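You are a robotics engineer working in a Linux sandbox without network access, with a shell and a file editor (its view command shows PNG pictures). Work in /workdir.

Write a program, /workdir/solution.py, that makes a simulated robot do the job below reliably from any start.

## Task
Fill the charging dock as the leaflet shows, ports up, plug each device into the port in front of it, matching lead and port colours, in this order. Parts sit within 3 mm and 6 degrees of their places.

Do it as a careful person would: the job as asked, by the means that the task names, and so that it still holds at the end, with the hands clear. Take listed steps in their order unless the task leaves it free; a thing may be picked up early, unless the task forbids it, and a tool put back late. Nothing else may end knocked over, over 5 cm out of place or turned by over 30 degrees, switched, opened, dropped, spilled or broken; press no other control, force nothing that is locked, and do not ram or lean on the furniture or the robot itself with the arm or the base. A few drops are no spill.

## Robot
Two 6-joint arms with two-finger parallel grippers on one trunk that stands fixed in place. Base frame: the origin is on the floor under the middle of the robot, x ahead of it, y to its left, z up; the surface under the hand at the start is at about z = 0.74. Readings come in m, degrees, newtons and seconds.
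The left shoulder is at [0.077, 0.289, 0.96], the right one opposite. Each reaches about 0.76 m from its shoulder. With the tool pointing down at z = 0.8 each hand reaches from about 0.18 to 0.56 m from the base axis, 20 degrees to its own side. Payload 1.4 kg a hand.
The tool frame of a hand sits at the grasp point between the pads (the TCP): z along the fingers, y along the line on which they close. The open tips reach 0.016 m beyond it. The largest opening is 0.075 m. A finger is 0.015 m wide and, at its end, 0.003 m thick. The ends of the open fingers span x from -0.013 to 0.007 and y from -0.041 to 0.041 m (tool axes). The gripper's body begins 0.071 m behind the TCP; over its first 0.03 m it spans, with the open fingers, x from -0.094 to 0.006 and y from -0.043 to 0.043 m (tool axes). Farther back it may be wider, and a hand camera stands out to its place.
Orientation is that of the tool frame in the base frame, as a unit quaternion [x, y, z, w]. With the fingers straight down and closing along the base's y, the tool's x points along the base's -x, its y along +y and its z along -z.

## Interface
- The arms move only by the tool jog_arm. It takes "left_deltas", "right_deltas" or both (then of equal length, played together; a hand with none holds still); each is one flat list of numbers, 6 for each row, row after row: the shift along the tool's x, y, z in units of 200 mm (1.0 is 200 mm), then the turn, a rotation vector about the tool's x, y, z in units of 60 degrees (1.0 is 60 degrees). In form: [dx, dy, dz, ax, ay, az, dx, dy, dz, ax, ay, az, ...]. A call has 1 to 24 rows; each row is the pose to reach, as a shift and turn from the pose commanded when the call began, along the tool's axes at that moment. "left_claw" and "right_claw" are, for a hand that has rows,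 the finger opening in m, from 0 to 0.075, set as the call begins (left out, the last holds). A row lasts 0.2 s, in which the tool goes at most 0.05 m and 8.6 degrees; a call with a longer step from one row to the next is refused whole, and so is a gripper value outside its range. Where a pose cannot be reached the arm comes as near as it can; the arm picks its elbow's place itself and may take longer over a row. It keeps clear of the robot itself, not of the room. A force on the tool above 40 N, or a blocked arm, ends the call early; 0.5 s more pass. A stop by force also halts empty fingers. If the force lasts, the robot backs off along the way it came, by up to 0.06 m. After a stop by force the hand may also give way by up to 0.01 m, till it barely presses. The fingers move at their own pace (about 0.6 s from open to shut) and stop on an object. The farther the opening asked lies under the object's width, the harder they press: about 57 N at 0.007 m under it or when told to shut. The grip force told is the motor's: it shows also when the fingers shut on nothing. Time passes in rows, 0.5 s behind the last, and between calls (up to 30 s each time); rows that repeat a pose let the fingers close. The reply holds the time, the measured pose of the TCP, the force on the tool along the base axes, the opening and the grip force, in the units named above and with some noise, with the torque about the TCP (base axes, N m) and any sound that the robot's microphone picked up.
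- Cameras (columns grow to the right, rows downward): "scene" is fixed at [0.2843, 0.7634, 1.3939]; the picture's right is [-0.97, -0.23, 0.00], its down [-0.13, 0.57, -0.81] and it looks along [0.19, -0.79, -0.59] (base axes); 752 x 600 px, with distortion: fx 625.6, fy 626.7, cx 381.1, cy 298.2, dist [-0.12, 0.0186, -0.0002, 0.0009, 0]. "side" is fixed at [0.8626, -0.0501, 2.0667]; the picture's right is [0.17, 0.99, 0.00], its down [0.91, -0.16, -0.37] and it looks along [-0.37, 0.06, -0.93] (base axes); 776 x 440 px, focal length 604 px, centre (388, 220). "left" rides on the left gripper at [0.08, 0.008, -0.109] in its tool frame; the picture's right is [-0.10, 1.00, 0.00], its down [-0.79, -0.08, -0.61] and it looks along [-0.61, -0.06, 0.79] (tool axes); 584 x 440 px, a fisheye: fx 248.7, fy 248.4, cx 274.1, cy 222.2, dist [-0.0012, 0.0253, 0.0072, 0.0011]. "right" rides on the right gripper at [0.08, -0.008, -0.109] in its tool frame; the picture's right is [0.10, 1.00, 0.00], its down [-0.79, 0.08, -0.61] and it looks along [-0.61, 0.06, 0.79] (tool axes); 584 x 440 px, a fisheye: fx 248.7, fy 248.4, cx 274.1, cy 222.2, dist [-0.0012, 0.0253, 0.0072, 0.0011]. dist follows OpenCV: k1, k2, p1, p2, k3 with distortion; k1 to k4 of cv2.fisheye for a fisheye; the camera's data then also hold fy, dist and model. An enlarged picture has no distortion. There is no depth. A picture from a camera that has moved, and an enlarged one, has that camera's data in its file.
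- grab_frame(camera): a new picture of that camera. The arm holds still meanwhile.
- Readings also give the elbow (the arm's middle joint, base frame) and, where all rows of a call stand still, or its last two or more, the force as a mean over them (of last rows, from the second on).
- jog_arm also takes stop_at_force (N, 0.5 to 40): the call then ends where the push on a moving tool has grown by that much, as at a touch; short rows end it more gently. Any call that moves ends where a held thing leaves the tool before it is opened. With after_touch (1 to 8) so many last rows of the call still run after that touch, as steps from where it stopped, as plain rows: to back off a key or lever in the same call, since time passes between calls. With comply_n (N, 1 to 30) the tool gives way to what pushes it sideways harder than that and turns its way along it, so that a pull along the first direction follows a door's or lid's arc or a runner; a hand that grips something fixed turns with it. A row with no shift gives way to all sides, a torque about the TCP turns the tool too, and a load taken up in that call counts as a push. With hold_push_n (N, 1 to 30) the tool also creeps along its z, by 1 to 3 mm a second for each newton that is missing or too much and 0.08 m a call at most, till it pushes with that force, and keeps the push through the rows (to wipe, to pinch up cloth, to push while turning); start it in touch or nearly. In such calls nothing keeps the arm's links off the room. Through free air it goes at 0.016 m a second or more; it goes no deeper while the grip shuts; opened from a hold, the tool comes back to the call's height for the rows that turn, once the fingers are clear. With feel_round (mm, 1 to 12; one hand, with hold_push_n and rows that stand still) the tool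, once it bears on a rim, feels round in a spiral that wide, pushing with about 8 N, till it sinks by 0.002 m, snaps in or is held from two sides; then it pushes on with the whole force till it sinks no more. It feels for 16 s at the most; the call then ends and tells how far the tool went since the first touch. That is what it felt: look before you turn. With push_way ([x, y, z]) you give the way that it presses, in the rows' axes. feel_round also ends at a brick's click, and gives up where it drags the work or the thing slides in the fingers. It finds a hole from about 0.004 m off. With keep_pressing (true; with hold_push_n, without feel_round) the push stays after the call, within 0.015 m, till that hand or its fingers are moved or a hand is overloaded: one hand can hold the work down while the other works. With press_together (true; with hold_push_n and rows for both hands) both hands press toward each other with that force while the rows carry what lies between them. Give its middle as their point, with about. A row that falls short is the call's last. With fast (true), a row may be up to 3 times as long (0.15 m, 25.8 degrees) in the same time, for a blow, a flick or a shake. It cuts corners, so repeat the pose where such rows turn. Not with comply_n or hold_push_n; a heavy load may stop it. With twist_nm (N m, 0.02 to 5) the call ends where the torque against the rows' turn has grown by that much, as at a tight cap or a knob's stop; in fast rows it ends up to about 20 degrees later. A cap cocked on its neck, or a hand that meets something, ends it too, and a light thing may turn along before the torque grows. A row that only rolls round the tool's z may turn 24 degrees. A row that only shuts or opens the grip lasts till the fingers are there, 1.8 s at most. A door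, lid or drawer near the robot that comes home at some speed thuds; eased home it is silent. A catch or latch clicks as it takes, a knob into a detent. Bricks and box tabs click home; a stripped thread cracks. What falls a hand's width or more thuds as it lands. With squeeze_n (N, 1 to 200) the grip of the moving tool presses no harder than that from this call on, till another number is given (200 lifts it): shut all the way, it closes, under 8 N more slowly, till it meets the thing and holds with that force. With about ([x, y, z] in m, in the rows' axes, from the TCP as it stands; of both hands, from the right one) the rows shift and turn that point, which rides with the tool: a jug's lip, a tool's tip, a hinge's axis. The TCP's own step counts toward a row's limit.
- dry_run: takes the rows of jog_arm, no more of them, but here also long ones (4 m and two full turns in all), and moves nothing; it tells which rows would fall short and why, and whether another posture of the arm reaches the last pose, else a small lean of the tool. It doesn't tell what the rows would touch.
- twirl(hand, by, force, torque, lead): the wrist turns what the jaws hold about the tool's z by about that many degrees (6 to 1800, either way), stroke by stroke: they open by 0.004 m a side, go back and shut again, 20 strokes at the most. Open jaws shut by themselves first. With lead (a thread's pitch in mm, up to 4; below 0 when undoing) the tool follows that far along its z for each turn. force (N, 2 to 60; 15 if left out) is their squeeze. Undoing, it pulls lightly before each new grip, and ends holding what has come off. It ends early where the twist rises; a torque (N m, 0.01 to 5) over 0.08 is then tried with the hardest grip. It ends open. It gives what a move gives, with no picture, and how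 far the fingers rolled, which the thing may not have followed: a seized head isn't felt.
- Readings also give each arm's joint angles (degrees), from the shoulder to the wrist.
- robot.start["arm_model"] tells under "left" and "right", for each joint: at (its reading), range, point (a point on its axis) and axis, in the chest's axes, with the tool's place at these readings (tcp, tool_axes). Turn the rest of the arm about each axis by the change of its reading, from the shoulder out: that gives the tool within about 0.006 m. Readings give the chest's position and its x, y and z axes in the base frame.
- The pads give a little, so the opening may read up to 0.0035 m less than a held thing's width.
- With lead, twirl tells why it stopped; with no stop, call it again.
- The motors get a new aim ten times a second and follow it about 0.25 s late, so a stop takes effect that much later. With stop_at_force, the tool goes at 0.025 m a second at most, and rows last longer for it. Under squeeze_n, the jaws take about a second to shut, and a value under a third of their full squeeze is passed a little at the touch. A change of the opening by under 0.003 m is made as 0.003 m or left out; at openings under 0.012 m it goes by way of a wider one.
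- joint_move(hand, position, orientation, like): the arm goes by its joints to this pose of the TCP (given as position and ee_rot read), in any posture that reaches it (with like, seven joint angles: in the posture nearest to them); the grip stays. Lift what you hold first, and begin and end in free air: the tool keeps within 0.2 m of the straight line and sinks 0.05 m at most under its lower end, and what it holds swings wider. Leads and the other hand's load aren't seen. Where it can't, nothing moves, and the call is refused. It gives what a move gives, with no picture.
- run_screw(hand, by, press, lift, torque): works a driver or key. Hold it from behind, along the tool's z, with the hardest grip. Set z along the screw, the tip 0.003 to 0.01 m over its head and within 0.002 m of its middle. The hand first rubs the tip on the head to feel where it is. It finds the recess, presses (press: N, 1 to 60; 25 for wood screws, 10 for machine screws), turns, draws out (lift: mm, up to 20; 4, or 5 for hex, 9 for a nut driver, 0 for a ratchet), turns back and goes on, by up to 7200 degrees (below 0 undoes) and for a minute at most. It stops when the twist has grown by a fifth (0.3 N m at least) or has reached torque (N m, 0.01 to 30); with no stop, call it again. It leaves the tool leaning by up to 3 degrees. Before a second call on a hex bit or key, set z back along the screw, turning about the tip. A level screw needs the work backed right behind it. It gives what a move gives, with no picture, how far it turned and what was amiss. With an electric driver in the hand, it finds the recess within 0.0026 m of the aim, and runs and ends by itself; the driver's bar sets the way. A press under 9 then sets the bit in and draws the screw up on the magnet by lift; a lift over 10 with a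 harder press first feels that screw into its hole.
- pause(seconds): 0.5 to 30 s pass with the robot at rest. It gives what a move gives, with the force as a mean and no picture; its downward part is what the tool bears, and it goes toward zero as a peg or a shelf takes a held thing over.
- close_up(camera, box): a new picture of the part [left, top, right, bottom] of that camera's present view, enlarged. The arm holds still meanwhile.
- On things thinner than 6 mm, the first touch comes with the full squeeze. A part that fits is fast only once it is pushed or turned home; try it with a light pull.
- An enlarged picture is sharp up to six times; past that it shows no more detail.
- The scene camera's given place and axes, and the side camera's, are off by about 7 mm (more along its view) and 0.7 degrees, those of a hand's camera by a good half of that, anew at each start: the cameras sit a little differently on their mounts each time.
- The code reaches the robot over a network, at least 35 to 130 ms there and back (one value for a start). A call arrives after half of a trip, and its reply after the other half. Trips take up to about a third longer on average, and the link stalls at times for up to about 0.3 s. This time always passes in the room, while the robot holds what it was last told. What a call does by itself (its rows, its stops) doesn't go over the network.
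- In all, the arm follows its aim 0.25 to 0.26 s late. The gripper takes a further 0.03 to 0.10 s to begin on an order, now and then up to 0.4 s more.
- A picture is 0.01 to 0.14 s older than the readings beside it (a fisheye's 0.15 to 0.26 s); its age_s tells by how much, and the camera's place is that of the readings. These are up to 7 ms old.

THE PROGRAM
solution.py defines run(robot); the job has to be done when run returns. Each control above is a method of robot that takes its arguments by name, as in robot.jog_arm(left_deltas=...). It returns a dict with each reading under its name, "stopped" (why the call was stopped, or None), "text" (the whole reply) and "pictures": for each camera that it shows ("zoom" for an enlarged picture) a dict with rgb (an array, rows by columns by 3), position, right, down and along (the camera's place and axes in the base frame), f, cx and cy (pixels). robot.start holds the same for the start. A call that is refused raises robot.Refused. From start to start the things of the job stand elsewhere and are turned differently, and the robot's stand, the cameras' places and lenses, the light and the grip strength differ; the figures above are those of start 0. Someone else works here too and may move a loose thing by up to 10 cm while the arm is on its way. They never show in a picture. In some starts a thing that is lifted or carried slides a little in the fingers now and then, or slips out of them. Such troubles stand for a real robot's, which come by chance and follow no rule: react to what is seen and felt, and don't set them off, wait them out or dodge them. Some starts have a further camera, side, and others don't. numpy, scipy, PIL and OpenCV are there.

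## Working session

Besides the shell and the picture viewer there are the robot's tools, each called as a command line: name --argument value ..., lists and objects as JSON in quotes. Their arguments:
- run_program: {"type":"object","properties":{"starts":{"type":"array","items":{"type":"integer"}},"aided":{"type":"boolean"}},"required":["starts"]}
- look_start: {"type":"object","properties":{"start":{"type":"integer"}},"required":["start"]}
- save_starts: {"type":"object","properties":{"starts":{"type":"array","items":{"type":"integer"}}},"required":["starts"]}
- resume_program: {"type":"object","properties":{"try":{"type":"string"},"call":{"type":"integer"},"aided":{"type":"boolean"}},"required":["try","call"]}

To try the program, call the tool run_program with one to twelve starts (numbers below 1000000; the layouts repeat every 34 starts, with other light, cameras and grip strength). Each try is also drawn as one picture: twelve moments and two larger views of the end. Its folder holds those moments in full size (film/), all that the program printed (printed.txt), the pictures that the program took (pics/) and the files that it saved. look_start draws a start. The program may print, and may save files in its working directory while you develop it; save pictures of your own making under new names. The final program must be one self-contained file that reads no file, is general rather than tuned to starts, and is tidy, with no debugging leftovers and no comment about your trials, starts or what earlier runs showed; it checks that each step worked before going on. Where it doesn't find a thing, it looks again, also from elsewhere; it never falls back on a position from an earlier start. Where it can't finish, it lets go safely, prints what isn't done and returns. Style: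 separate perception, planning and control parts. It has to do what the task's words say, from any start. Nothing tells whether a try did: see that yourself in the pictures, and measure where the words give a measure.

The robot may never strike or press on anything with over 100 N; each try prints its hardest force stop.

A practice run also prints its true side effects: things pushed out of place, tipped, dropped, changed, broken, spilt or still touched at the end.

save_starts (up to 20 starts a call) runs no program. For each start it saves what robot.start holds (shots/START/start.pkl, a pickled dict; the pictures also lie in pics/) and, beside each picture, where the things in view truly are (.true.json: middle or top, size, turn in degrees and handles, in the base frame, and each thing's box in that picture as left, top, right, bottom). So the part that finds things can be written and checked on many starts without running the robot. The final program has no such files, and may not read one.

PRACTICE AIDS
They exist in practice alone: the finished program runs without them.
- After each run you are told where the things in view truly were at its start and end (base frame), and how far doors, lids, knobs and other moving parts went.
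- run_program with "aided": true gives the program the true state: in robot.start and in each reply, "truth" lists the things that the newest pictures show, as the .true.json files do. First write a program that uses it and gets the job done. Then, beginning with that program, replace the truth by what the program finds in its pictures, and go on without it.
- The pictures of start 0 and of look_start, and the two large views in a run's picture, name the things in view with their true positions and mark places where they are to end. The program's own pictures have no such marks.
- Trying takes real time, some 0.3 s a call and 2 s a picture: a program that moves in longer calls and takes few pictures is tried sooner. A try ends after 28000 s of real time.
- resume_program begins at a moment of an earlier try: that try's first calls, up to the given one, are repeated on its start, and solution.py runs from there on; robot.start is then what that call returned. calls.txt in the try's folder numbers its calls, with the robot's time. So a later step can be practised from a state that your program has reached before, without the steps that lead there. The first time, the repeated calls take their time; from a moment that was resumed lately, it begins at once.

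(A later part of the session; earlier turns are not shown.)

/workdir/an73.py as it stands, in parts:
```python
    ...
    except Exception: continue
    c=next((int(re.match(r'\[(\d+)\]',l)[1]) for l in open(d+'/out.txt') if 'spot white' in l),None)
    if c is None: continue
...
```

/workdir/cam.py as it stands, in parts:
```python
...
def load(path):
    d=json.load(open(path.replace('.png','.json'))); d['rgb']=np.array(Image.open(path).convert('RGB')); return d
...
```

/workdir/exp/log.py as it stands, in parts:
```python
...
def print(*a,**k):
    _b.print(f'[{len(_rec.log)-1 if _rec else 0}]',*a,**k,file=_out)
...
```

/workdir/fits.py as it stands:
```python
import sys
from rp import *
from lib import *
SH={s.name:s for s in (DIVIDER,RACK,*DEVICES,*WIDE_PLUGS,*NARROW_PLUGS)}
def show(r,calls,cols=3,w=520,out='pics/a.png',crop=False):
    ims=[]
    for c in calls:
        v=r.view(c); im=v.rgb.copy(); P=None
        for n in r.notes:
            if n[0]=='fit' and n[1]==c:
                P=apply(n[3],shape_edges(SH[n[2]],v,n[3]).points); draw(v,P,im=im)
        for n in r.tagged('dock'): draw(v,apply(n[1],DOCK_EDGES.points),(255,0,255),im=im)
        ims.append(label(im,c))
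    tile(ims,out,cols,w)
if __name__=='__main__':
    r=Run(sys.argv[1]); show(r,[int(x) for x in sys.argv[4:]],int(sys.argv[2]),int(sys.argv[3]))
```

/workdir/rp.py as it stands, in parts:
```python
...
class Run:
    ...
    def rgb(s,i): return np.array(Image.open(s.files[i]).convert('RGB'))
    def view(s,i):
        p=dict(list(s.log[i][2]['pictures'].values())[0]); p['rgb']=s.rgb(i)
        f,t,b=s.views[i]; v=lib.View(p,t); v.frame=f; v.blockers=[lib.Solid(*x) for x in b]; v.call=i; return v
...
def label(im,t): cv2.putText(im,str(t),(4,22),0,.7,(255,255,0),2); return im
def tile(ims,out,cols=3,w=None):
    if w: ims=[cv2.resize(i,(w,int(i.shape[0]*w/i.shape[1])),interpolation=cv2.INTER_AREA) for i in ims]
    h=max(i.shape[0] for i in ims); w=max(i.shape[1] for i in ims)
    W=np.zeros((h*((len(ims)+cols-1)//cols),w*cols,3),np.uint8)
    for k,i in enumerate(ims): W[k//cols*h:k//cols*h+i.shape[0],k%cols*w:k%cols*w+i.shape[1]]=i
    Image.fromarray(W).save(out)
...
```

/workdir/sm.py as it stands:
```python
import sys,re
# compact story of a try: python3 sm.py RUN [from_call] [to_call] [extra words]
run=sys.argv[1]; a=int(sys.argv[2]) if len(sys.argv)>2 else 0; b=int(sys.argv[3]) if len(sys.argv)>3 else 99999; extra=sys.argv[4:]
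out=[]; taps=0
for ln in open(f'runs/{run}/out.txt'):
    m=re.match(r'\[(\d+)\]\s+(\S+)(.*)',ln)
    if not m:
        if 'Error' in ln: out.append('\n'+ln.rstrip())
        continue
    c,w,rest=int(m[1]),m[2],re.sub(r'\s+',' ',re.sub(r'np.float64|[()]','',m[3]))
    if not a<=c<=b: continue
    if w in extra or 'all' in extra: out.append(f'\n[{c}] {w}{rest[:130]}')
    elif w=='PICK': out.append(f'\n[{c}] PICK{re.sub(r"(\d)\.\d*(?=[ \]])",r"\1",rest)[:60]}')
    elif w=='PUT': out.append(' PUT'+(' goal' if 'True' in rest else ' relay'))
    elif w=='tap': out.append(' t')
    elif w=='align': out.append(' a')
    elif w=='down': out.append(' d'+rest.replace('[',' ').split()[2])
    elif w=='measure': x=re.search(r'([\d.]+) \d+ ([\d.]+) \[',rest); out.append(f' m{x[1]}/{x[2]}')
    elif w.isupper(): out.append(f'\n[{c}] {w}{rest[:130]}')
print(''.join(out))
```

```bash
cd /workdir && grep -h "seated .* plug" runs/02[0-9]*/out.txt runs/03*/out.txt | awk '$6>0.55' | cut -c1-120 | head -30; cat > an84.py <<'E'
"""lag at blocked stops and the largest without"""
import pickle,glob,sys,re,numpy as np
for d in sorted(glob.glob('runs/036_*')+glob.glob('runs/029_*')):
    log=pickle.load(open(d+'/log.pkl','rb'))[0]
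    for k,(n,kw,r) in enumerate(log):
        if n=='jog_arm' and (r.get('stopped') or 'out of reach' in r.get('text','')):
            h='left' if 'left_deltas' in kw else 'right'
            if d.endswith('80') and k>715: continue
            why=r['stopped'] or [l for l in r['text'].split('\n') if 'out of reach' in l][0]
            print(d[5:],k,h,len(kw[h+'_deltas'])//6,np.round(r[h+'_position'],3),np.round(r[h+'_joint angles']).astype(int),re.sub(r'\(the readings.*|; the comm.*|approached as far as the arm can','',why)[:120])
E
python3 an84.py
```

```text
[1074]   seated wide red plug 0.82 1.0 [-0.06 -0.17  0.38 -0.78 -0.08  0.68]
[1076]   seated narrow red plug 0.61 1.0 [-0.91  0.01  0.29 -0.81  1.44  0.69]
[1080]   seated narrow red plug 0.9 1.0 [-0.14  0.1   0.58 -0.48  0.5  -0.13]
[1082]   seated wide white plug 0.61 0.55 [-0.67  0.45  0.81 -0.77 -3.01 -0.17]
[1086]   seated wide white plug 0.57 0.3 [-0.15  0.43  0.21 -0.16 -0.02  0.01]
[1097]   seated narrow white plug 0.79 0.56 [-0.08 -0.05 -0.16 -0.34 -0.16 -0.21]
029_start55 944 right 5 [ 0.506 -0.022  0.876] [ 41  32   0 110 -19 127  25] stopped in row 5 (right hand): the force on the tool passed its limit at 40 N 
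029_start55 945 right 8 [ 0.504 -0.021  0.876] [ 41  31   0 111 -19 125  25] stopped in row 8 (right hand): the force on the tool passed its limit at 44 N 
029_start55 946 right 9 [ 0.503 -0.02   0.876] [ 41  31   0 111 -19 125  25] stopped in row 8 (right hand): the force on the tool passed its limit at 43 N 
029_start56 556 right 3 [ 0.496 -0.021  0.951] [ 14  44   0  85  28  22 117] right hand out of reach, : row 2 (row 2: joint 6 at its end (1 is at the shoulder); short by 0.002 m and 3.0 degrees)
029_start56 559 right 19 [ 0.495 -0.021  0.917] [ 14  49   0  87  21  21 117] stopped in row 11 (right hand): the force on the tool changed by as much as was asked
029_start60 785 left 16 [ 0.334 -0.127  0.818] [ 51  42   0  89  20  60 -41] stopped in row 6 (left hand): the held thing left the tool
029_start60 929 right 5 [ 0.418 -0.229  0.8  ] [ 18  19   0 152 -44 106   9] stopped in row 5 (right hand): the arm was blocked
029_start60 976 left 20 [ 0.349 -0.107  0.77 ] [ 50  51   0 129 -69  89  56] stopped in row 18 (left hand): the force on the tool changed by as much as was asked
029_start60 1084 right 11 [ 0.38  -0.286  0.778] [-23  41   0 120  28  50  74] stopped in row 3 (right hand): the force on the tool passed its limit at 42 N 
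029_start60 1145 right 13 [ 0.499 -0.244  0.87 ] [ -10   52    0   68   81   26 -117] right hand out of reach, : row 5 (row 5: joint 6 at its end (1 is at the shoulder); short by 0.002 m and 3.0 degrees)
029_start63 685 right 5 [ 0.5   -0.073  0.892] [ 16  39   0  79  43  43 -68] stopped in row 5 (right hand): the force on the tool passed its limit at 42 N 
029_start63 686 right 9 [ 0.498 -0.074  0.886] [ 17  39   0  80  42  44 -68] stopped in row 9 (right hand): the force on the tool passed its limit at 42 N 
029_start63 702 right 11 [ 0.502 -0.078  0.915] [ 22  43   0  61  62  64 -66] right hand out of reach, : row 6 (row 6: the arm would meet the other arm; short by 0.002 m and 3.0 degrees)
029_start64 1003 right 19 [ 0.348 -0.075  0.793] [ 33  19   0 136 -10  75 -16] stopped in row 5 (right hand): the held thing left the tool
029_start65 613 right 18 [ 0.38  -0.061  0.995] [12 30  0 94 60 24 66] stopped in row 4 (right hand): the force on the tool passed its limit at 60 N 
029_start65 943 right 19 [ 0.377 -0.064  0.841] [ 12  45   0 108  14  19  26] stopped in row 4 (right hand): the force on the tool changed by as much as was asked
029_start65 1161 right 19 [ 0.36  -0.132  0.761] [  8  38   0 125  16  58  92] stopped in row 17 (right hand): the force on the tool changed by as much as was asked
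029_start66 641 right 8 [ 0.506 -0.029  0.948] [ 13  42   0  85  30  30 118] right hand out of reach, : row 3 (row 3: joint 6 at its end (1 is at the shoulder); short by 0.006 m and 1.0 degrees)
029_start67 1149 right 5 [ 0.503 -0.087  0.864] [ 6 58  0 70 58 33 97] stopped in row 1 (right hand): the arm was blocked
029_start67 1166 right 9 [ 0.507 -0.076  0.869] [  7  60   0  86  18   8 118] right hand out of reach, : row 8 (row 8: joint 6 at its end (1 is at the shoulder); short by 0.002 m and 3.0 degrees)
029_start67 1171 right 15 [ 0.506 -0.08   0.861] [  7  64   0  84  16   3 116] stopped in row 8 (right hand): the force on the tool changed by as much as was asked
029_start67 1173 right 7 [ 0.503 -0.1    0.864] [ 4 79  0 54 85  4 64] right hand out of reach, : row 5 (row 5: joint 4, 5 at its end (1 is at the shoulder); short by 0.008 m and 1.0 degrees)
029_start68 897 right 13 [ 0.502 -0.031  0.916] [ 13  46   0  88  22  27 118] right hand out of reach, : row 5 (row 5: joint 6 at its end (1 is at the shoulder); short by 0.001 m and 3.0 degrees)
029_start68 1009 right 5 [ 0.5   -0.018  0.893] [ 26  52   0  51  62  57 -59] stopped in row 5 (right hand): the force on the tool passed its limit at 40 N 
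029_start68 1010 right 8 [ 0.499 -0.015  0.881] [ 27  53   0  52  61  57 -59] stopped in row 8 (right hand): the force on the tool passed its limit at 44 N 
029_start68 1080 right 7 [ 0.505 -0.022  0.907] [31 67  0 17 82 94 31] right hand out of reach, : row 2 (row 2: the arm can't take that pose from this posture; short by 0.008 m and 2.0 degree
029_start68 1106 right 21 [ 0.305 -0.016  0.805] [ 28  31   0 138 -28  25 -50] stopped in row 10 (right hand): the force on the tool changed by as much as was asked
029_start69 835 left 20 [0.354 0.006 1.028] [ 59  15   0  85  54 136  42] left hand out of reach, : row 18 (row 18: the arm would meet the other arm; short by 0.011 m and 1.0 degrees)
029_start69 836 right 6 [0.5   0.017 0.899] [ 26  45   0  69  36  45 -49] right hand out of reach, : row 4 (row 4: the arm would meet the other arm; short by 0.003 m and 0.0 degrees)
029_start69 1121 right 9 [ 0.504 -0.026  0.892] [32 67  0 20 80 98 33] right hand out of reach, : row 4 (row 4: the arm can't take that pose from this posture; short by 0.002 m and 3.0 degree
029_start69 1174 right 5 [ 0.504 -0.025  0.877] [ 20  48   0  69  54  65 114] stopped in row 5 (right hand): the force on the tool passed its limit at 40 N 
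029_start69 1175 right 9 [ 0.507 -0.022  0.877] [ 20  48   0  69  54  66 116] stopped in row 8 (right hand): the force on the tool passed its limit at 44 N 
036_start71 328 right 6 [ 0.366 -0.038  0.866] [ 38  28   0  96  45  72 -53] stopped in row 6 (right hand): the held thing left the tool
036_start72 1037 left 5 [ 0.499 -0.132  0.863] [ 52  61   0  48  33 129  40] stopped in row 5 (left hand): the force on the tool passed its limit at 42 N 
036_start74 878 right 5 [ 0.42  -0.285  0.793] [  3  19   0 154 -45  92   2] stopped in row 5 (right hand): the arm was blocked
036_start74 879 right 13 [ 0.42  -0.284  0.794] [  3  19   0 154 -45  92   2] stopped in row 11 (right hand): the arm was blocked
036_start74 880 right 8 [ 0.42  -0.285  0.793] [  3  19   0 153 -44  92   2] stopped in row 7 (right hand): the arm was blocked
036_start74 881 right 9 [ 0.42  -0.285  0.793] [  3  19   0 153 -44  91   1] stopped in row 7 (right hand): the arm was blocked
036_start74 895 right 3 [ 0.383 -0.285  0.775] [  4  16   0 153 -29  92   1] stopped in row 3 (right hand): the arm was blocked
036_start76 768 right 5 [ 0.427 -0.123  0.795] [ 35  26   0 138 -32 118  21] stopped in row 5 (right hand): the force on the tool passed its limit at 40 N 
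036_start76 769 right 9 [ 0.428 -0.122  0.795] [ 34  26   0 138 -32 117  21] stopped in row 9 (right hand): the arm was blocked
036_start76 780 right 4 [ 0.382 -0.135  0.767] [ 35  25   0 139 -19 113  20] stopped in row 4 (right hand): the arm was blocked
036_start76 936 right 5 [ 0.429 -0.124  0.799] [ 31  26   0 123  -1 109  23] stopped in row 5 (right hand): the force on the tool passed its limit at 41 N 
036_start76 937 right 24 [ 0.43  -0.124  0.798] [ 31  26   0 123  -2 110  23] stopped in row 6 (right hand): the force on the tool passed its limit at 40 N 
036_start76 938 right 7 [ 0.43  -0.124  0.798] [ 31  26   0 122  -1 109  23] stopped in row 6 (right hand): the force on the tool passed its limit at 46 N 
036_start76 939 right 7 [ 0.431 -0.124  0.798] [ 31  26   0 123  -2 110  23] stopped in row 6 (right hand): the force on the tool passed its limit at 47 N 
036_start76 940 right 13 [ 0.431 -0.123  0.798] [ 31  26   0 122  -1 110  23] stopped in row 9 (right hand): the force on the tool passed its limit at 40 N 
036_start76 941 right 8 [ 0.431 -0.124  0.798] [ 31  26   0 123  -2 110  23] stopped in row 6 (right hand): the force on the tool passed its limit at 46 N 
036_start76 942 right 9 [ 0.431 -0.124  0.798] [ 31  26   0 122  -2 110  23] stopped in row 6 (right hand): the force on the tool passed its limit at 47 N 
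036_start76 1070 right 5 [ 0.425 -0.123  0.787] [ 36  29   0 141 -40 120  22] stopped in row 5 (right hand): the arm was blocked
036_start77 314 left 19 [0.606 0.184 0.907] [ 9 37  0 80 19 79 -9] stopped in row 4 (left hand): the held thing left the tool
036_start77 729 right 13 [ 0.501 -0.067  0.911] [ 27  50   0  47  72  74 -60] right hand out of reach, : row 3 (row 3: the arm would meet the other arm; short by 0.002 m and 4.0 degrees)
036_start80 714 right 21 [0.465 0.081 0.956] [ 35  71   0   3  81  54 -32] stopped in row 15 (right hand): the force on the tool passed its limit at 40 N 
```

```bash
cd /workdir && python3 sm.py 036_start70 225 240 all | cut -c1-150; python3 sm.py 036_start70 530 1260 all | cut -c1-130 | grep -v -E "^\[[0-9]+\] +(touch|anchor|measure)" | awk '/spot/{printf "%s ", $1; next} {print ""; print}' | grep -v '^$' | head -70
```

```text
[227] anchor 0.6 52 [1.11 1.35 0.23 0.04 0.02 0.14]
[227] measure divider 0.78 39 1.0 [-0.05 -0.27 0.4 0.36 0.2 -0.14]
[227] PICK speaker 11.4 left [ 10.49 -40.06 -0.04] 0.016
[230] measure speaker 0.89 107 0.48 [-1.96 2.3 0.65 0.09 -0.05 0.3 ]
[233] gripped 39.800000000000004 40.0 [ 0.5 0. -0.4]
[234] PUT 2.2 True [501.31 -81.7 754. ]
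[234] SETBACK no free way for the arm
[235] PUT 2.2 True [501.31 -81.7 754. ]
[235] SETBACK no free way for the arm
[236] ASIDE speaker 1.2 [338.11 -16.4 740.24] [-0. 0.01 1. ]
[531] [535] [541] [565] 
[569] plug narrow white plug 1.33 [ 672.42 -137.03 746.47] [-0.15 -0.99 0. ] -0.87
[569] plug wide white plug 1.29 [ 647.46 -126.26 748.1 ] [-0.21 -0.98 0. ] 0.87
[575] TUG 26 [ 609.1 -303.45 755.2 ] [-45. -45. -0.] 0.18402217226677114
[583] pinched 0.7 57.5
[584] lifted 0.5 58.2
[589] laid 0.0 45.8
[597] [601] [605] [615] [619] [624] [629] [640] [645] [649] [653] [669] [673] [677] [681] [706] [710] [714] [718] [722] 
[727] NOTUG 0
[727] SETBACK the wide white plug is nowhere to be seen
[739] [743] 
[748] plug wide white plug 1.07 [183.66 -19.83 748.4 ] [ 0.84 -0.55 0. ] -0.0
[748] [753] [758] 
[762] plug narrow white plug 1.0 [206.59 -37.21 768.91] [-0.02 0.02 1. ] -0.01
[768] NOTUG 0
[774] NOTUG 0
[774] SETBACK no way for the wide white plug
[776] seated big battery pack 0.89 0.92 [ 0.01 -0.06 -1.34 0.01 -0.05 -0.04]
[782] [786] [790] [794] [804] [808] [818] [823] [828] [833] [838] [857] [861] [866] [871] [895] [899] [903] [908] 
[913] NOTUG 0
[913] SETBACK the wide white plug is nowhere to be seen
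[921] 
[925] plug narrow white plug 1.13 [ 251.65 -181.29 746.47] [0.95 0.31 0. ] 0.87
[925] 
[929] plug wide white plug 1.19 [ 220.74 -157.61 749.88] [ 0.87 -0.08 0.48] -0.86
[929] PICK wide white plug 7.8 right [-4.95 21.07 0. ] 0.016
[932] PICK wide white plug 6.5 right [17.71 27.92 -0. ] 0.016
[934] PICK wide white plug 6.8 right [30.68 25.65 -0. ] 0.016
[936] PICK wide white plug 7.0 right [46.01 24.82 0. ] 0.016
[938] PICK wide white plug 7.5 right [58.38 24.76 0. ] 0.016
[944] gripped 1.4 16.8 [-1.4 -2. 2.1]
[946] SETBACK the fingers missed the wide white plug
[952] [956] [961] [965] 
[969] plug narrow white plug 1.05 [226.4 -52.16 747.46] [-0.12 0.99 0. ] -0.5
[975] [979] [983] [988] [999] [1004] [1009] [1014] [1020] [1037] [1041] [1046] [1050] [1075] [1079] [1083] [1088] [1093] 
[1104] NOTUG 0
[1104] SETBACK the wide white plug is nowhere to be seen
[1106] seated big battery pack 0.74 0.94 [-0.28 0.05 -1.09 -0.55 -0.4 0.03]
[1118] [1122] [1126] [1130] [1141] [1146] [1150] [1154] [1170] 
[1174] plug narrow white plug 1.18 [ 520.13 -378. 747.46] [ 0.55 -0.84 0. ] 0.5
[1174] plug wide white plug 1.05 [ 509.42 -422.46 753.78] [ 0.79 -0.61 0.01] 0.05
[1180] TUG 14 [ 648.06 -439.99 754.7 ] [ 30. -49. 0.] 0.21850165689448464
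[1189] pinched 2.3 21.5
[1190] lifted 2.5 22.2
[1195] laid 2.5 22.2
[1203] 
[1207] plug narrow white plug 1.27 [272.87 -82.38 751.17] [ 0.98 0.19 -0.01] 0.05
[1215] 
[1219] plug wide white plug 1.18 [290.49 -97.74 748.4 ] [0.91 0.42 0. ] -0.0
[1226] TUG 16 [380.34 23.22 756.42] [-75. -30. 0.] 0.2157493560466306
[1236] pinched 3.0 21.2
[1237] lifted 3.0 21.6
[1241] laid 3.0 21.3
[1251] 
[1255] plug wide white plug 1.46 [300.85 -99.74 748.4 ] [0.84 0.54 0. ] -0.0
[1255] plug narrow white plug 1.36 [278.4 -84.42 746.45] [0.97 0.25 0. ] -0.0
[1255] PICK wide white plug 19.9 left [ 32.71 -20. -0. ] 0.007
```

```bash
cd /workdir && python3 sm.py 036_start70 590 1175 all | grep spot | awk '{printf "%s %d,%d,%d  ", $1,substr($4,2)$5==""?0:0,0,0}' >/dev/null; grep "spot white" runs/036_start70/out.txt | sed 's/spot white//; s/\.[0-9]*//g' | tr -s ' ' | tr '\n' ' '; echo; cat src/34_search.py | sed -n '1,200p'; cat > an85.py <<'E'
from fits import *
r=Run(sys.argv[1]); ims=[]
for c in sys.argv[4:]:
    c=max(x for x in r.files if x<=int(c)); ims.append(label(r.rgb(c),c))
tile(ims,'pics/a.png',int(sys.argv[2]),int(sys.argv[3]))
E
python3 an85.py 036_start70 4 400 575 632 634 636 638 645 649 653 748 929 1174 1180
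```

```text
[527] [ 646 -138 744 ] [531] [740 37 751] [535] [758 157 807] [541] [747 288 796 ] [565] [ 646 -138 744 ] [597] [242 -95 811 ] [601] [ 193 -132 744 ] [605] [ 332 -200 785] [615] [ 401 -109 792] [619] [221 104 785] [624] [221 104 744 ] [629] [213 82 804 ] [640] [590 68 852] [645] [560 53 875] [649] [590 106 849 ] [653] [399 80 815] [669] [717 311 751 ] [673] [710 442 744 ] [677] [747 292 796] [681] [736 33 755] [706] [762 161 807] [710] [710 442 744 ] [714] [725 318 744 ] [718] [747 288 796 ] [722] [743 41 751 ] [739] [ 386 -188 744 ] [743] [228 -53 766 ] [748] [ 457 -176 747] [753] [ 416 -206 744 ] [758] [ 221 -278 785] [782] [332 -54 744 ] [786] [309 -65 774 ] [790] [305 -69 815] [794] [238 -65 819 ] [804] [ 457 -176 751 ] [808] [397 25 766 ] [818] [590 140 864 ] [823] [590 1 864 ] [828] [346 181 826 ] [833] [455 -6 837] [838] [361 143 852] [857] [762 161 807] [861] [747 60 744 ] [866] [725 318 744 ] [871] [751 292 792] [895] [766 161 807] [899] [747 292 796] [903] [743 37 751 ] [908] [710 446 744 ] [921] [ 324 -215 751 ] [925] [ 212 -121 792] [952] [253 -61 744 ] [956] [219 -61 777] [961] [ 204 -140 785] [965] [ 197 -121 762] [975] [266 -71 755] [979] [221 -30 796 ] [983] [401 -41 759 ] [988] [397 14 762] [999] [590 53 864 ] [1004] [590 1 864 ] [1009] [388 50 811 ] [1014] [568 -2 886 ] [1020] [590 158 849 ] [1037] [740 37 751] [1041] [758 157 807] [1046] [725 262 744 ] [1050] [717 315 751] [1075] [762 161 807] [1079] [725 322 744 ] [1083] [740 41 751 ] [1088] [710 446 744 ] [1093] [747 292 796] [1118] [401 -41 759 ] [1122] [401 37 755] [1126] [ 457 -139 762] [1130] [ 457 -105 807] [1141] [590 140 867] [1146] [590 95 871 ] [1150] [590 173 864 ] [1154] [590 57 871 ] [1170] [ 526 -435 755] [1203] [309 -87 759 ] [1215] [311 -86 759 ] [1251] [317 -87 759 ] [1312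] [289 -65 747] 


# ======================================================================
# Perception: searching for a part by its colour and silhouette
# ======================================================================

STANDING = np.eye(3)[None]
ROLLING = turn(Y, 90) @ turn(Z, np.arange(0, 180, 30.0))
LYING = ROLLING[::3]


class Evidence:
    """How much each pixel of a view looks like a tint, and how far the sight is free there.

    `solids` stand in the way, and so may anything of the `veils` tints. `alike` are known things
    of the same tint, which tell nothing new.
    """
    COARSE = 4

    def __init__(self, view, tint, solids, alike=(), veils=()):
        self.view = view
        ratios = cv2.GaussianBlur(view.image, (0, 0), 0.6) / view.table
        own = likeness(ratios, tint)
        self.layer = (own / (own + likeness(ratios, "table") + 0.12)).astype(np.float32)
        columns, rows = np.meshgrid(np.arange(0, view.width + self.COARSE, self.COARSE),
                                    np.arange(0, view.height + self.COARSE, self.COARSE))
        ahead = view.eye + view.rays(np.stack([columns, rows], -1))
        depth = np.min([solid.entry(view.eye, ahead) for solid in [*view.blockers, *solids]], 0, initial=9.0)
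        for solid in alike:
            depth[solid.entry(view.eye, ahead, MM) <= depth + 3 * MM] = 0
        coarse = view.sample(np.stack([columns, rows], -1).reshape(-1, 2)) / view.table
        for veil in veils:
            depth[likeness(coarse, veil) > 0.25 + likeness(coarse, "table")] = 0
        self.depth = ndimage.minimum_filter(depth.reshape(rows.shape), 2).astype(np.float32)

    def read(self, points, layer=None):
        """The layer's values at points, and whether they are in sight."""
        pixels = self.view.project(points)
        free = self.view.sample(pixels / self.COARSE, self.depth) + 4 * MM
        seen = self.view.shows(pixels) & (np.linalg.norm(points - self.view.eye, axis=-1) < free)
        return self.view.sample(pixels, self.layer if layer is None else layer), seen

    def girth(self, points):
        """The radius of the largest ball close to each point that would show the tint all over."""
        inside = cv2.distanceTransform((self.layer > 0.45).astype(np.uint8), cv2.DIST_L2, 3)
        scales = self.view.focal[0] / np.linalg.norm(points - self.view.eye, axis=-1)
        radius, seen = self.read(points, ndimage.maximum_filter(inside, int(4 * MM * np.median(scales)) | 1))
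        return radius / scales, seen


def agreement(shape, frames, evidence, margin):
    """How well the views bear out a part at each of a stack of poses, from below 0 up to 1."""
    block, axes = shape.body, frames[:, :3, :3].swapaxes(1, 2)
    centres, half = apply(frames, block.centre[None]), block.size / 2 - 0.3 * block.rounding
    core = apply(frames, block.centre + np.vstack([CUBE * (0.5, 0.3, 0.7), [(0, 0, 0)]]) * block.size)
    spots = apply(frames, shape.marks[:, :3])
    stations = np.array([-0.75, -0.25, 0.25, 0.75])[:, None] * (axes * half[:, None])[:, :, None, None]
    total, weight = np.zeros(len(frames)), np.full(len(frames), 0.25)
    for witness in evidence:
        sight = centres - witness.view.eye
        distance = np.linalg.norm(sight, axis=-1)
        across = np.cross(axes, unit(sight))
        lengths = np.linalg.norm(across, axis=-1) * np.sqrt(half)
        lengths = (lengths / lengths.sum(1, keepdims=True) / 8)[:, :, None, None]
        across = unit(across)
        corners = (np.sign(across @ axes.swapaxes(1, 2)) * (1 - np.eye(3)) * half) @ axes
        sides = np.array([-1, 1])[:, None, None]
        rim = centres[:, None, None] + stations + sides * corners[:, :, None, None]
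        step = np.maximum(margin, 1.3 * distance / witness.view.focal[0])[..., None, None, None]
        step = step * sides * across[:, :, None, None]
        (inner, inner_seen), (outer, outer_seen) = witness.read(rim - step), witness.read(rim + step)
        seen = lengths * (inner_seen & outer_seen)
        filled, core_seen = witness.read(core)
        marked, marks_seen = witness.read(spots)
        total += np.sum(seen * (inner - outer), axis=(1, 2, 3)) - 0.5 * np.mean(core_seen * np.maximum(0.75 - filled, 0), 1)
        total -= 0.07 * np.sum(marks_seen * np.maximum(np.abs(marked - shape.marks[:, 3]) - 0.25, 0), 1)
        weight += 0.85 * seen.sum(axis=(1, 2, 3)) + 0.15 * core_seen.mean(1)
    return total / weight


def blobs(shape, evidence, low, high, count):
    """Points in a box where the views agree on a lump of the part's colour and thickness. A plug has to stand out."""
    thickness, widest = np.sort(shape.body.size)[:2]
    step = np.clip(thickness / 2, 3.5 * MM, 8 * MM)
    grid = np.stack(np.meshgrid(*(np.arange(a, b, step) for a, b in zip(low, high)), indexing="ij"), -1)
    votes, voters = np.zeros(grid.shape[:3]), np.full(grid.shape[:3], 1.5)
    for witness in evidence:
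        radius, seen = witness.girth(grid)
        votes += seen * (np.minimum(radius / (0.38 * thickness), 1) ** 2 * (radius < 0.8 * widest) - 0.3 * (radius == 0))
        voters += seen
    votes = ndimage.gaussian_filter(votes / voters, 0.8)
    ranks = votes - ndimage.uniform_filter(votes, (25, 25, 5)) if shape.is_plug else votes
    peaks = (ranks == ndimage.maximum_filter(ranks, int(shape.body.size[2] / step * 0.6) | 1)) & (votes > 0.1)
    return grid[peaks][np.argsort(-ranks[peaks])[:count]]


def evolve(shape, frames, evidence, freedom, random):
    """Breeds poses toward the best agreement. `freedom` tells which of the base's six axes may change."""
    size = shape.body.size
    for share in (1.0, 0.7, 0.5, 0.35, 0.25, 0.17, 0.1, 0.06):
        margin = np.clip(share * 0.12 * size.max(), 0.05 * size.max(), 0.45 * size.min())
        scores = agreement(shape, frames, evidence, margin)
        best = np.argsort(-scores)[:max(4, int(24 * share))]
        parents = frames[np.resize(best, 160)]
        steps = random.normal(size=(160, 6)) * freedom * share * np.r_[[0.2 * size.max()] * 3, [0.45] * 3]
        steps *= random.random((160, 6)) < 0.6
        steps[:len(best)] = 0
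        middles = apply(parents, shape.body.centre[None])[:, 0] + steps[:, :3]
        frames = pose(middles, spin(steps[:, 3:]) @ parents[:, :3, :3]) @ pose(-shape.body.centre)
    return float(scores[best[0]]), frames[0]


def resting(shape, stance, middles, yaws, level=TABLE_Z):
    """Poses of a part that rests on a level in a stance, with its middle above given points."""
    height = np.abs(stance[2]) @ shape.body.size / 2
    middles = np.asarray(middles) * (1, 1, 0) + (level + height) * Z
    return pose(middles, turn(Z, yaws) @ stance) @ pose(-shape.body.centre)


def search(shape, evidence, low, high, stances, tumbling=False, count=5):
    """Likely poses of a part in a box, each with its agreement and whether it rests flat, the best first."""
    random, size, broods = np.random.default_rng(0), shape.body.size, []
    for blob in blobs(shape, evidence, low, high, 4 * count):
        scatter = blob + random.normal(size=(300, 3)) * 0.12 * size.max()
        for stance in stances:
            if blob[2] < TABLE_Z + np.abs(stance[2]) @ size + 12 * MM:
                broods.append((resting(shape, stance, scatter, random.uniform(0, 360, 300)), True))
        if tumbling:
            broods.append((pose(scatter, Rotation.random(300, random_state=random).as_matrix()) @ pose(-shape.body.centre), False))
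    broods.sort(key=lambda brood: -agreement(shape, brood[0], evidence, 0.45 * size.min()).max())
    found = []
    for flat in (True, False):
        for frames in [frames for frames, rests in broods if rests == flat][:count]:
            score, frame = evolve(shape, frames, evidence, np.array([1, 1, 0, 0, 0, 1]) if flat else np.ones(6), random)
            found.append((score + 0.03 * flat, frame, flat))
    return sorted(found, key=lambda entry: -entry[0])
```

View /workdir/pics/a.png

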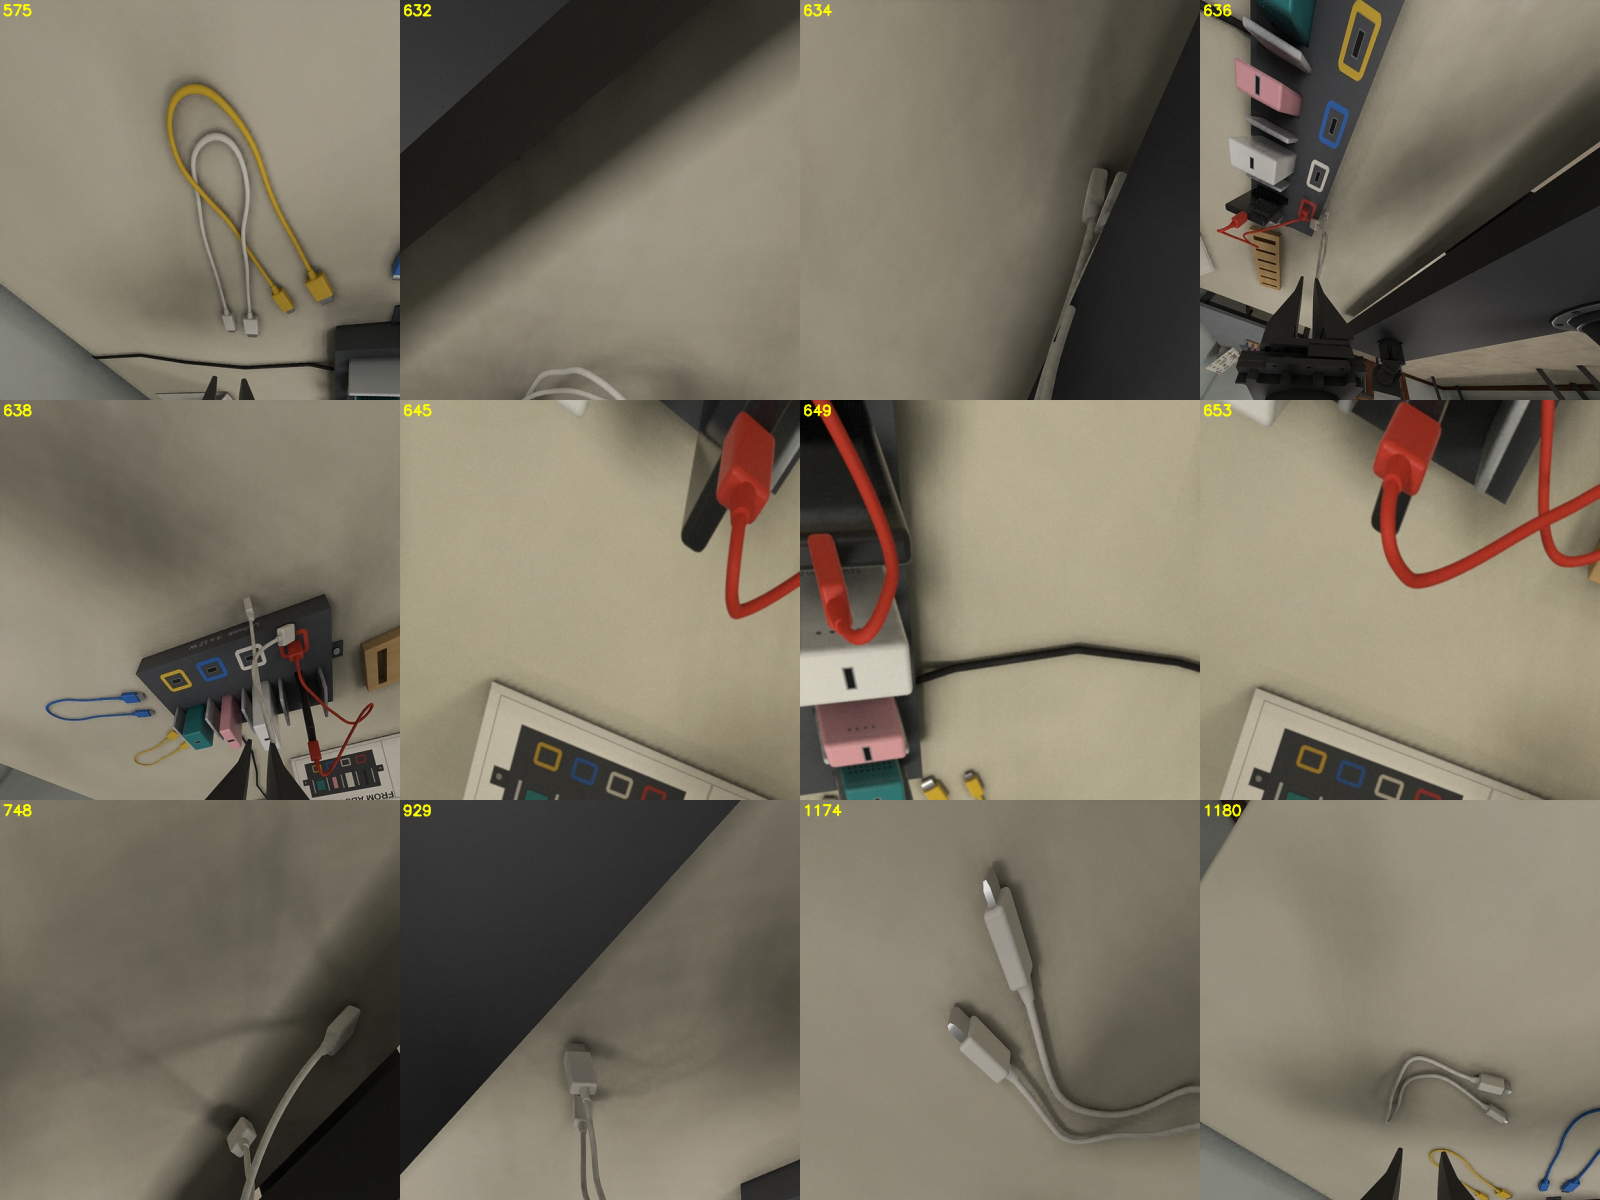

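```bash
cd /workdir && grep -n "PINCH_\w* *[,=]" src/*.py | head -3; for d in runs/036_* runs/029_*; do echo -n "${d##*/}: "; grep -h -E "pinched|laid|lifted" $d/out.txt | awk '{printf "%s%.1f/%d ", ($2=="pinched"?"| ":""), $3,$4}'; echo; done; python3 - <<'E'
import pickle
log=pickle.load(open('runs/036_start70/log.pkl','rb'))[0]
for k in range(576,592):
    n,kw,r=log[k]; print(k,{a:(b if not a.endswith('deltas') else len(b)//6) for a,b in kw.items()},r.get('right_position'),r.get('right_width'),r.get('right_finger_force'),r.get('right_ft_force'),r.get('t'))
E
```

```text
src/56_grip.py:11:PINCH_OPENING, PINCH_WIDTH = 13 * MM, 1.2 * MM
src/58_places.py:93:                and planner.clearance(tools[:1], solids, PINCH_OPENING, load)[0] > 5 * MM
src/80_hands.py:397:        arm.set_fingers(PINCH_WIDTH, squeeze_n=20)
036_start70: | 2.5/24 2.5/24 2.5/24 | 0.7/57 0.5/58 0.0/45 | 2.3/21 2.5/22 2.5/22 | 3.0/21 3.0/21 3.0/21 | 2.5/21 2.5/21 2.5/20 | 0.9/35 0.9/35 0.5/32 
036_start71: | 1.9/23 2.2/23 2.2/23 | 2.2/22 2.4/23 2.4/23 | 2.2/23 2.2/23 2.2/23 
036_start72: | 2.4/21 2.4/21 2.4/21 | 0.0/35 0.0/36 0.0/36 | 2.2/24 2.2/21 2.2/22 | 1.5/33 1.5/33 1.5/33 | 2.6/21 2.6/21 2.6/20 | 2.2/23 2.4/22 2.4/21 
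036_start73: | 2.1/23 2.3/22 2.1/22 | 0.0/38 0.0/38 0.0/38 | 1.3/36 1.3/36 1.1/35 | 0.0/38 0.0/37 0.0/38 
036_start74: | 2.6/21 2.6/19 2.3/20 | 2.0/19 1.7/17 1.7/16 | 0.7/52 0.7/52 0.0/43 | 2.3/22 2.3/22 2.3/22 | 2.3/29 2.0/27 2.0/28 
036_start75: | 2.4/21 2.4/21 2.4/21 | 2.4/16 2.4/16 2.4/16 | 0.7/53 0.3/52 0.3/51 | 1.0/50 1.0/50 0.7/48 
036_start76: | 2.4/22 2.4/22 2.4/22 | 0.0/36 0.0/37 0.0/36 | 0.5/53 0.5/53 0.0/42 | 0.0/39 0.0/38 0.0/39 
036_start77: | 2.6/24 2.6/23 2.6/23 | 2.2/27 1.9/26 1.9/26 | 2.6/21 2.6/21 2.6/21 | 2.1/22 2.2/22 2.2/22 | 2.6/21 2.7/22 2.7/22 
036_start78: | 2.7/22 2.7/23 2.7/22 | 0.4/59 0.4/59 0.0/48 | 0.8/53 0.4/50 0.0/37 | 0.0/41 0.0/41 0.0/41 
036_start79: | 2.3/22 2.3/23 2.3/23 | 0.0/42 0.0/41 0.0/42 | 2.1/22 2.1/21 2.1/22 | 0.8/46 0.8/46 0.8/45 | 2.7/19 2.7/19 2.7/19 
036_start80: | 2.3/25 2.3/25 2.3/25 
036_start81: | 2.5/27 2.2/26 2.2/27 | 2.5/18 2.5/19 2.5/19 | 2.5/22 2.5/23 2.5/23 | 2.0/27 1.7/26 1.7/26 
029_start55: | 2.4/24 2.4/24 2.4/20 | 2.7/16 2.7/16 2.7/17 | 2.7/22 2.7/22 2.7/22 | 2.4/19 2.4/18 2.4/18 
029_start56: | 2.7/22 2.7/22 2.7/22 | 2.0/21 2.3/21 2.3/22 | 2.3/20 2.3/20 2.3/19 | 2.3/21 2.3/21 2.3/21 | 2.3/23 2.3/22 2.3/23 
029_start57: | 2.5/24 2.8/21 2.8/21 | 2.8/22 2.8/22 2.8/21 | 1.0/44 1.0/44 0.7/42 | 2.0/20 2.2/21 2.2/21 | 1.9/27 1.9/27 1.7/26 | 2.0/20 2.2/22 2.0/21 | 2.8/24 2.6/23 2.5/23 
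029_start59: | 2.7/20 2.7/21 2.7/21 | 0.4/35 0.4/35 0.0/25 | 1.2/35 1.2/35 1.6/36 | 2.3/23 2.3/24 2.3/24 
029_start60: | 2.3/22 2.4/22 2.4/22 | 0.6/59 0.5/59 0.0/46 | 0.0/43 0.0/43 0.0/42 | 0.0/33 0.0/33 0.0/33 
029_start63: | 2.3/22 2.3/22 2.3/23 | 1.8/30 1.8/30 2.0/31 | 2.5/23 2.3/22 2.3/22 | 2.0/29 2.0/29 1.6/28 | 2.2/22 2.3/23 2.2/23 | 2.3/22 2.3/22 2.3/23 
029_start64: | 2.5/21 2.5/21 2.5/21 | 0.2/34 0.2/35 0.0/25 | 2.9/23 2.9/22 2.9/22 | 2.3/26 2.3/26 2.3/26 | 2.5/18 
029_start65: | 2.1/22 2.3/22 2.1/23 | 0.0/42 0.0/42 0.0/42 | 1.1/23 1.1/23 1.1/23 | 2.1/32 2.1/32 2.1/32 | 0.2/34 0.2/34 0.0/24 
029_start66: | 2.5/19 2.5/19 2.6/19 | 1.1/25 1.1/25 1.0/25 | 2.2/21 2.2/21 2.2/21 
029_start67: | 2.4/21 2.4/21 2.6/22 | 0.0/41 0.0/40 0.0/41 | 2.4/21 2.4/21 2.4/22 | 2.4/16 2.4/17 2.4/17 
029_start68: | 2.4/23 2.4/22 2.4/23 | 0.0/32 0.0/32 0.0/32 | 2.4/22 2.4/22 2.4/22 | 2.4/22 2.4/22 2.4/23 | 2.4/22 2.4/23 2.4/23 
029_start69: | 2.3/30 2.3/30 2.3/31 | 0.0/42 0.0/41 0.0/42 | 0.0/45 0.0/46 0.0/46 
576 {'right_deltas': 18} [0.6092, -0.3055, 0.7934] 0.015 0.2 [0.9, -1.0, 1.4] 1108.9
577 {'right_deltas': 4} [0.6086, -0.3054, 0.7768] 0.015 0.0 [-1.5, -0.4, 1.5] 1110.3
578 {'right_deltas': 4} [0.6089, -0.3066, 0.7693] 0.015 0.0 [-3.4, -0.6, 0.9] 1111.7
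579 {'right_deltas': 3} [0.609, -0.305, 0.7654] 0.015 0.1 [-3.6, -0.7, 1.4] 1113.0
580 {'right_deltas': 4} [0.6093, -0.3049, 0.7582] 0.015 0.1 [0.0, -0.6, 1.5] 1114.4
581 {'right_deltas': 3} [0.6094, -0.3057, 0.7573] 0.0147 0.1 [-6.8, 0.2, 5.2] 1115.6
582 {'right_deltas': 3} [0.6095, -0.307, 0.7566] 0.0147 0.2 [-10.1, -0.5, 8.5] 1116.8
583 {'right_deltas': 4, 'squeeze_n': 20, 'right_claw': 0.0012} [0.6122, -0.3058, 0.7566] 0.0007 57.5 [-0.1, 1.7, 6.9] 1118.7
584 {'right_deltas': 6} [0.6094, -0.3049, 0.7749] 0.0005 58.2 [0.6, 0.5, -1.9] 1120.5
585 {'right_deltas': 18} [0.6097, -0.3057, 0.976] 0.0 45.9 [-6.6, -0.9, -2.0] 1124.7
586 {'right_deltas': 22} [0.4058, -0.1851, 1.0016] 0.0 46.3 [6.0, 1.2, 3.1] 1129.7
587 {'right_deltas': 21} [0.2124, -0.134, 0.9721] 0.0 45.9 [2.5, -0.8, 1.5] 1134.5
588 {'right_deltas': 19} [0.2598, -0.0977, 0.8776] 0.0 45.6 [-3.0, -1.7, 0.2] 1139.0
589 {'right_deltas': 18} [0.372, -0.0204, 0.7741] 0.0 45.8 [-3.6, -2.2, 1.0] 1143.2
590 {'right_deltas': 4, 'squeeze_n': 200, 'right_claw': 0.013000000000000001} [0.3721, -0.0205, 0.7743] 0.0131 0.1 [-0.9, -0.5, 0.5] 1144.8
591 {'right_deltas': 4} [0.3718, -0.021, 0.8078] 0.0131 0.0 [1.0, 0.6, -0.9] 1146.3
```

```bash
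cd /workdir && cat > an86.py <<'E'
from fits import *
r=Run('036_start70'); ims=[]
ks=[k for k in sorted(r.files) if 590<k<1175 and r.log[k][0]=='grab_frame' and r.log[k][1]['camera']=='right']
print(ks)
for c in ks[::2]:
    im=r.rgb(c); h,w=im.shape[:2]; v=r.view(c)
    im=im[250:400,190:340]
    ims.append(label(cv2.resize(im,(400,400),interpolation=cv2.INTER_CUBIC),c))
tile(ims,'pics/a.png',5,320)
for k in range(590,1175):
    n,kw,rr=r.log[k]
    if rr.get('heard'): print(k,rr['heard'])
E
python3 an86.py
```

```text
[660, 662, 664, 666, 688, 690, 692, 694, 846, 848, 850, 853, 886, 888, 890, 892, 1028, 1030, 1032, 1034, 1066, 1068, 1070, 1072, 1161, 1163, 1165, 1167]
```

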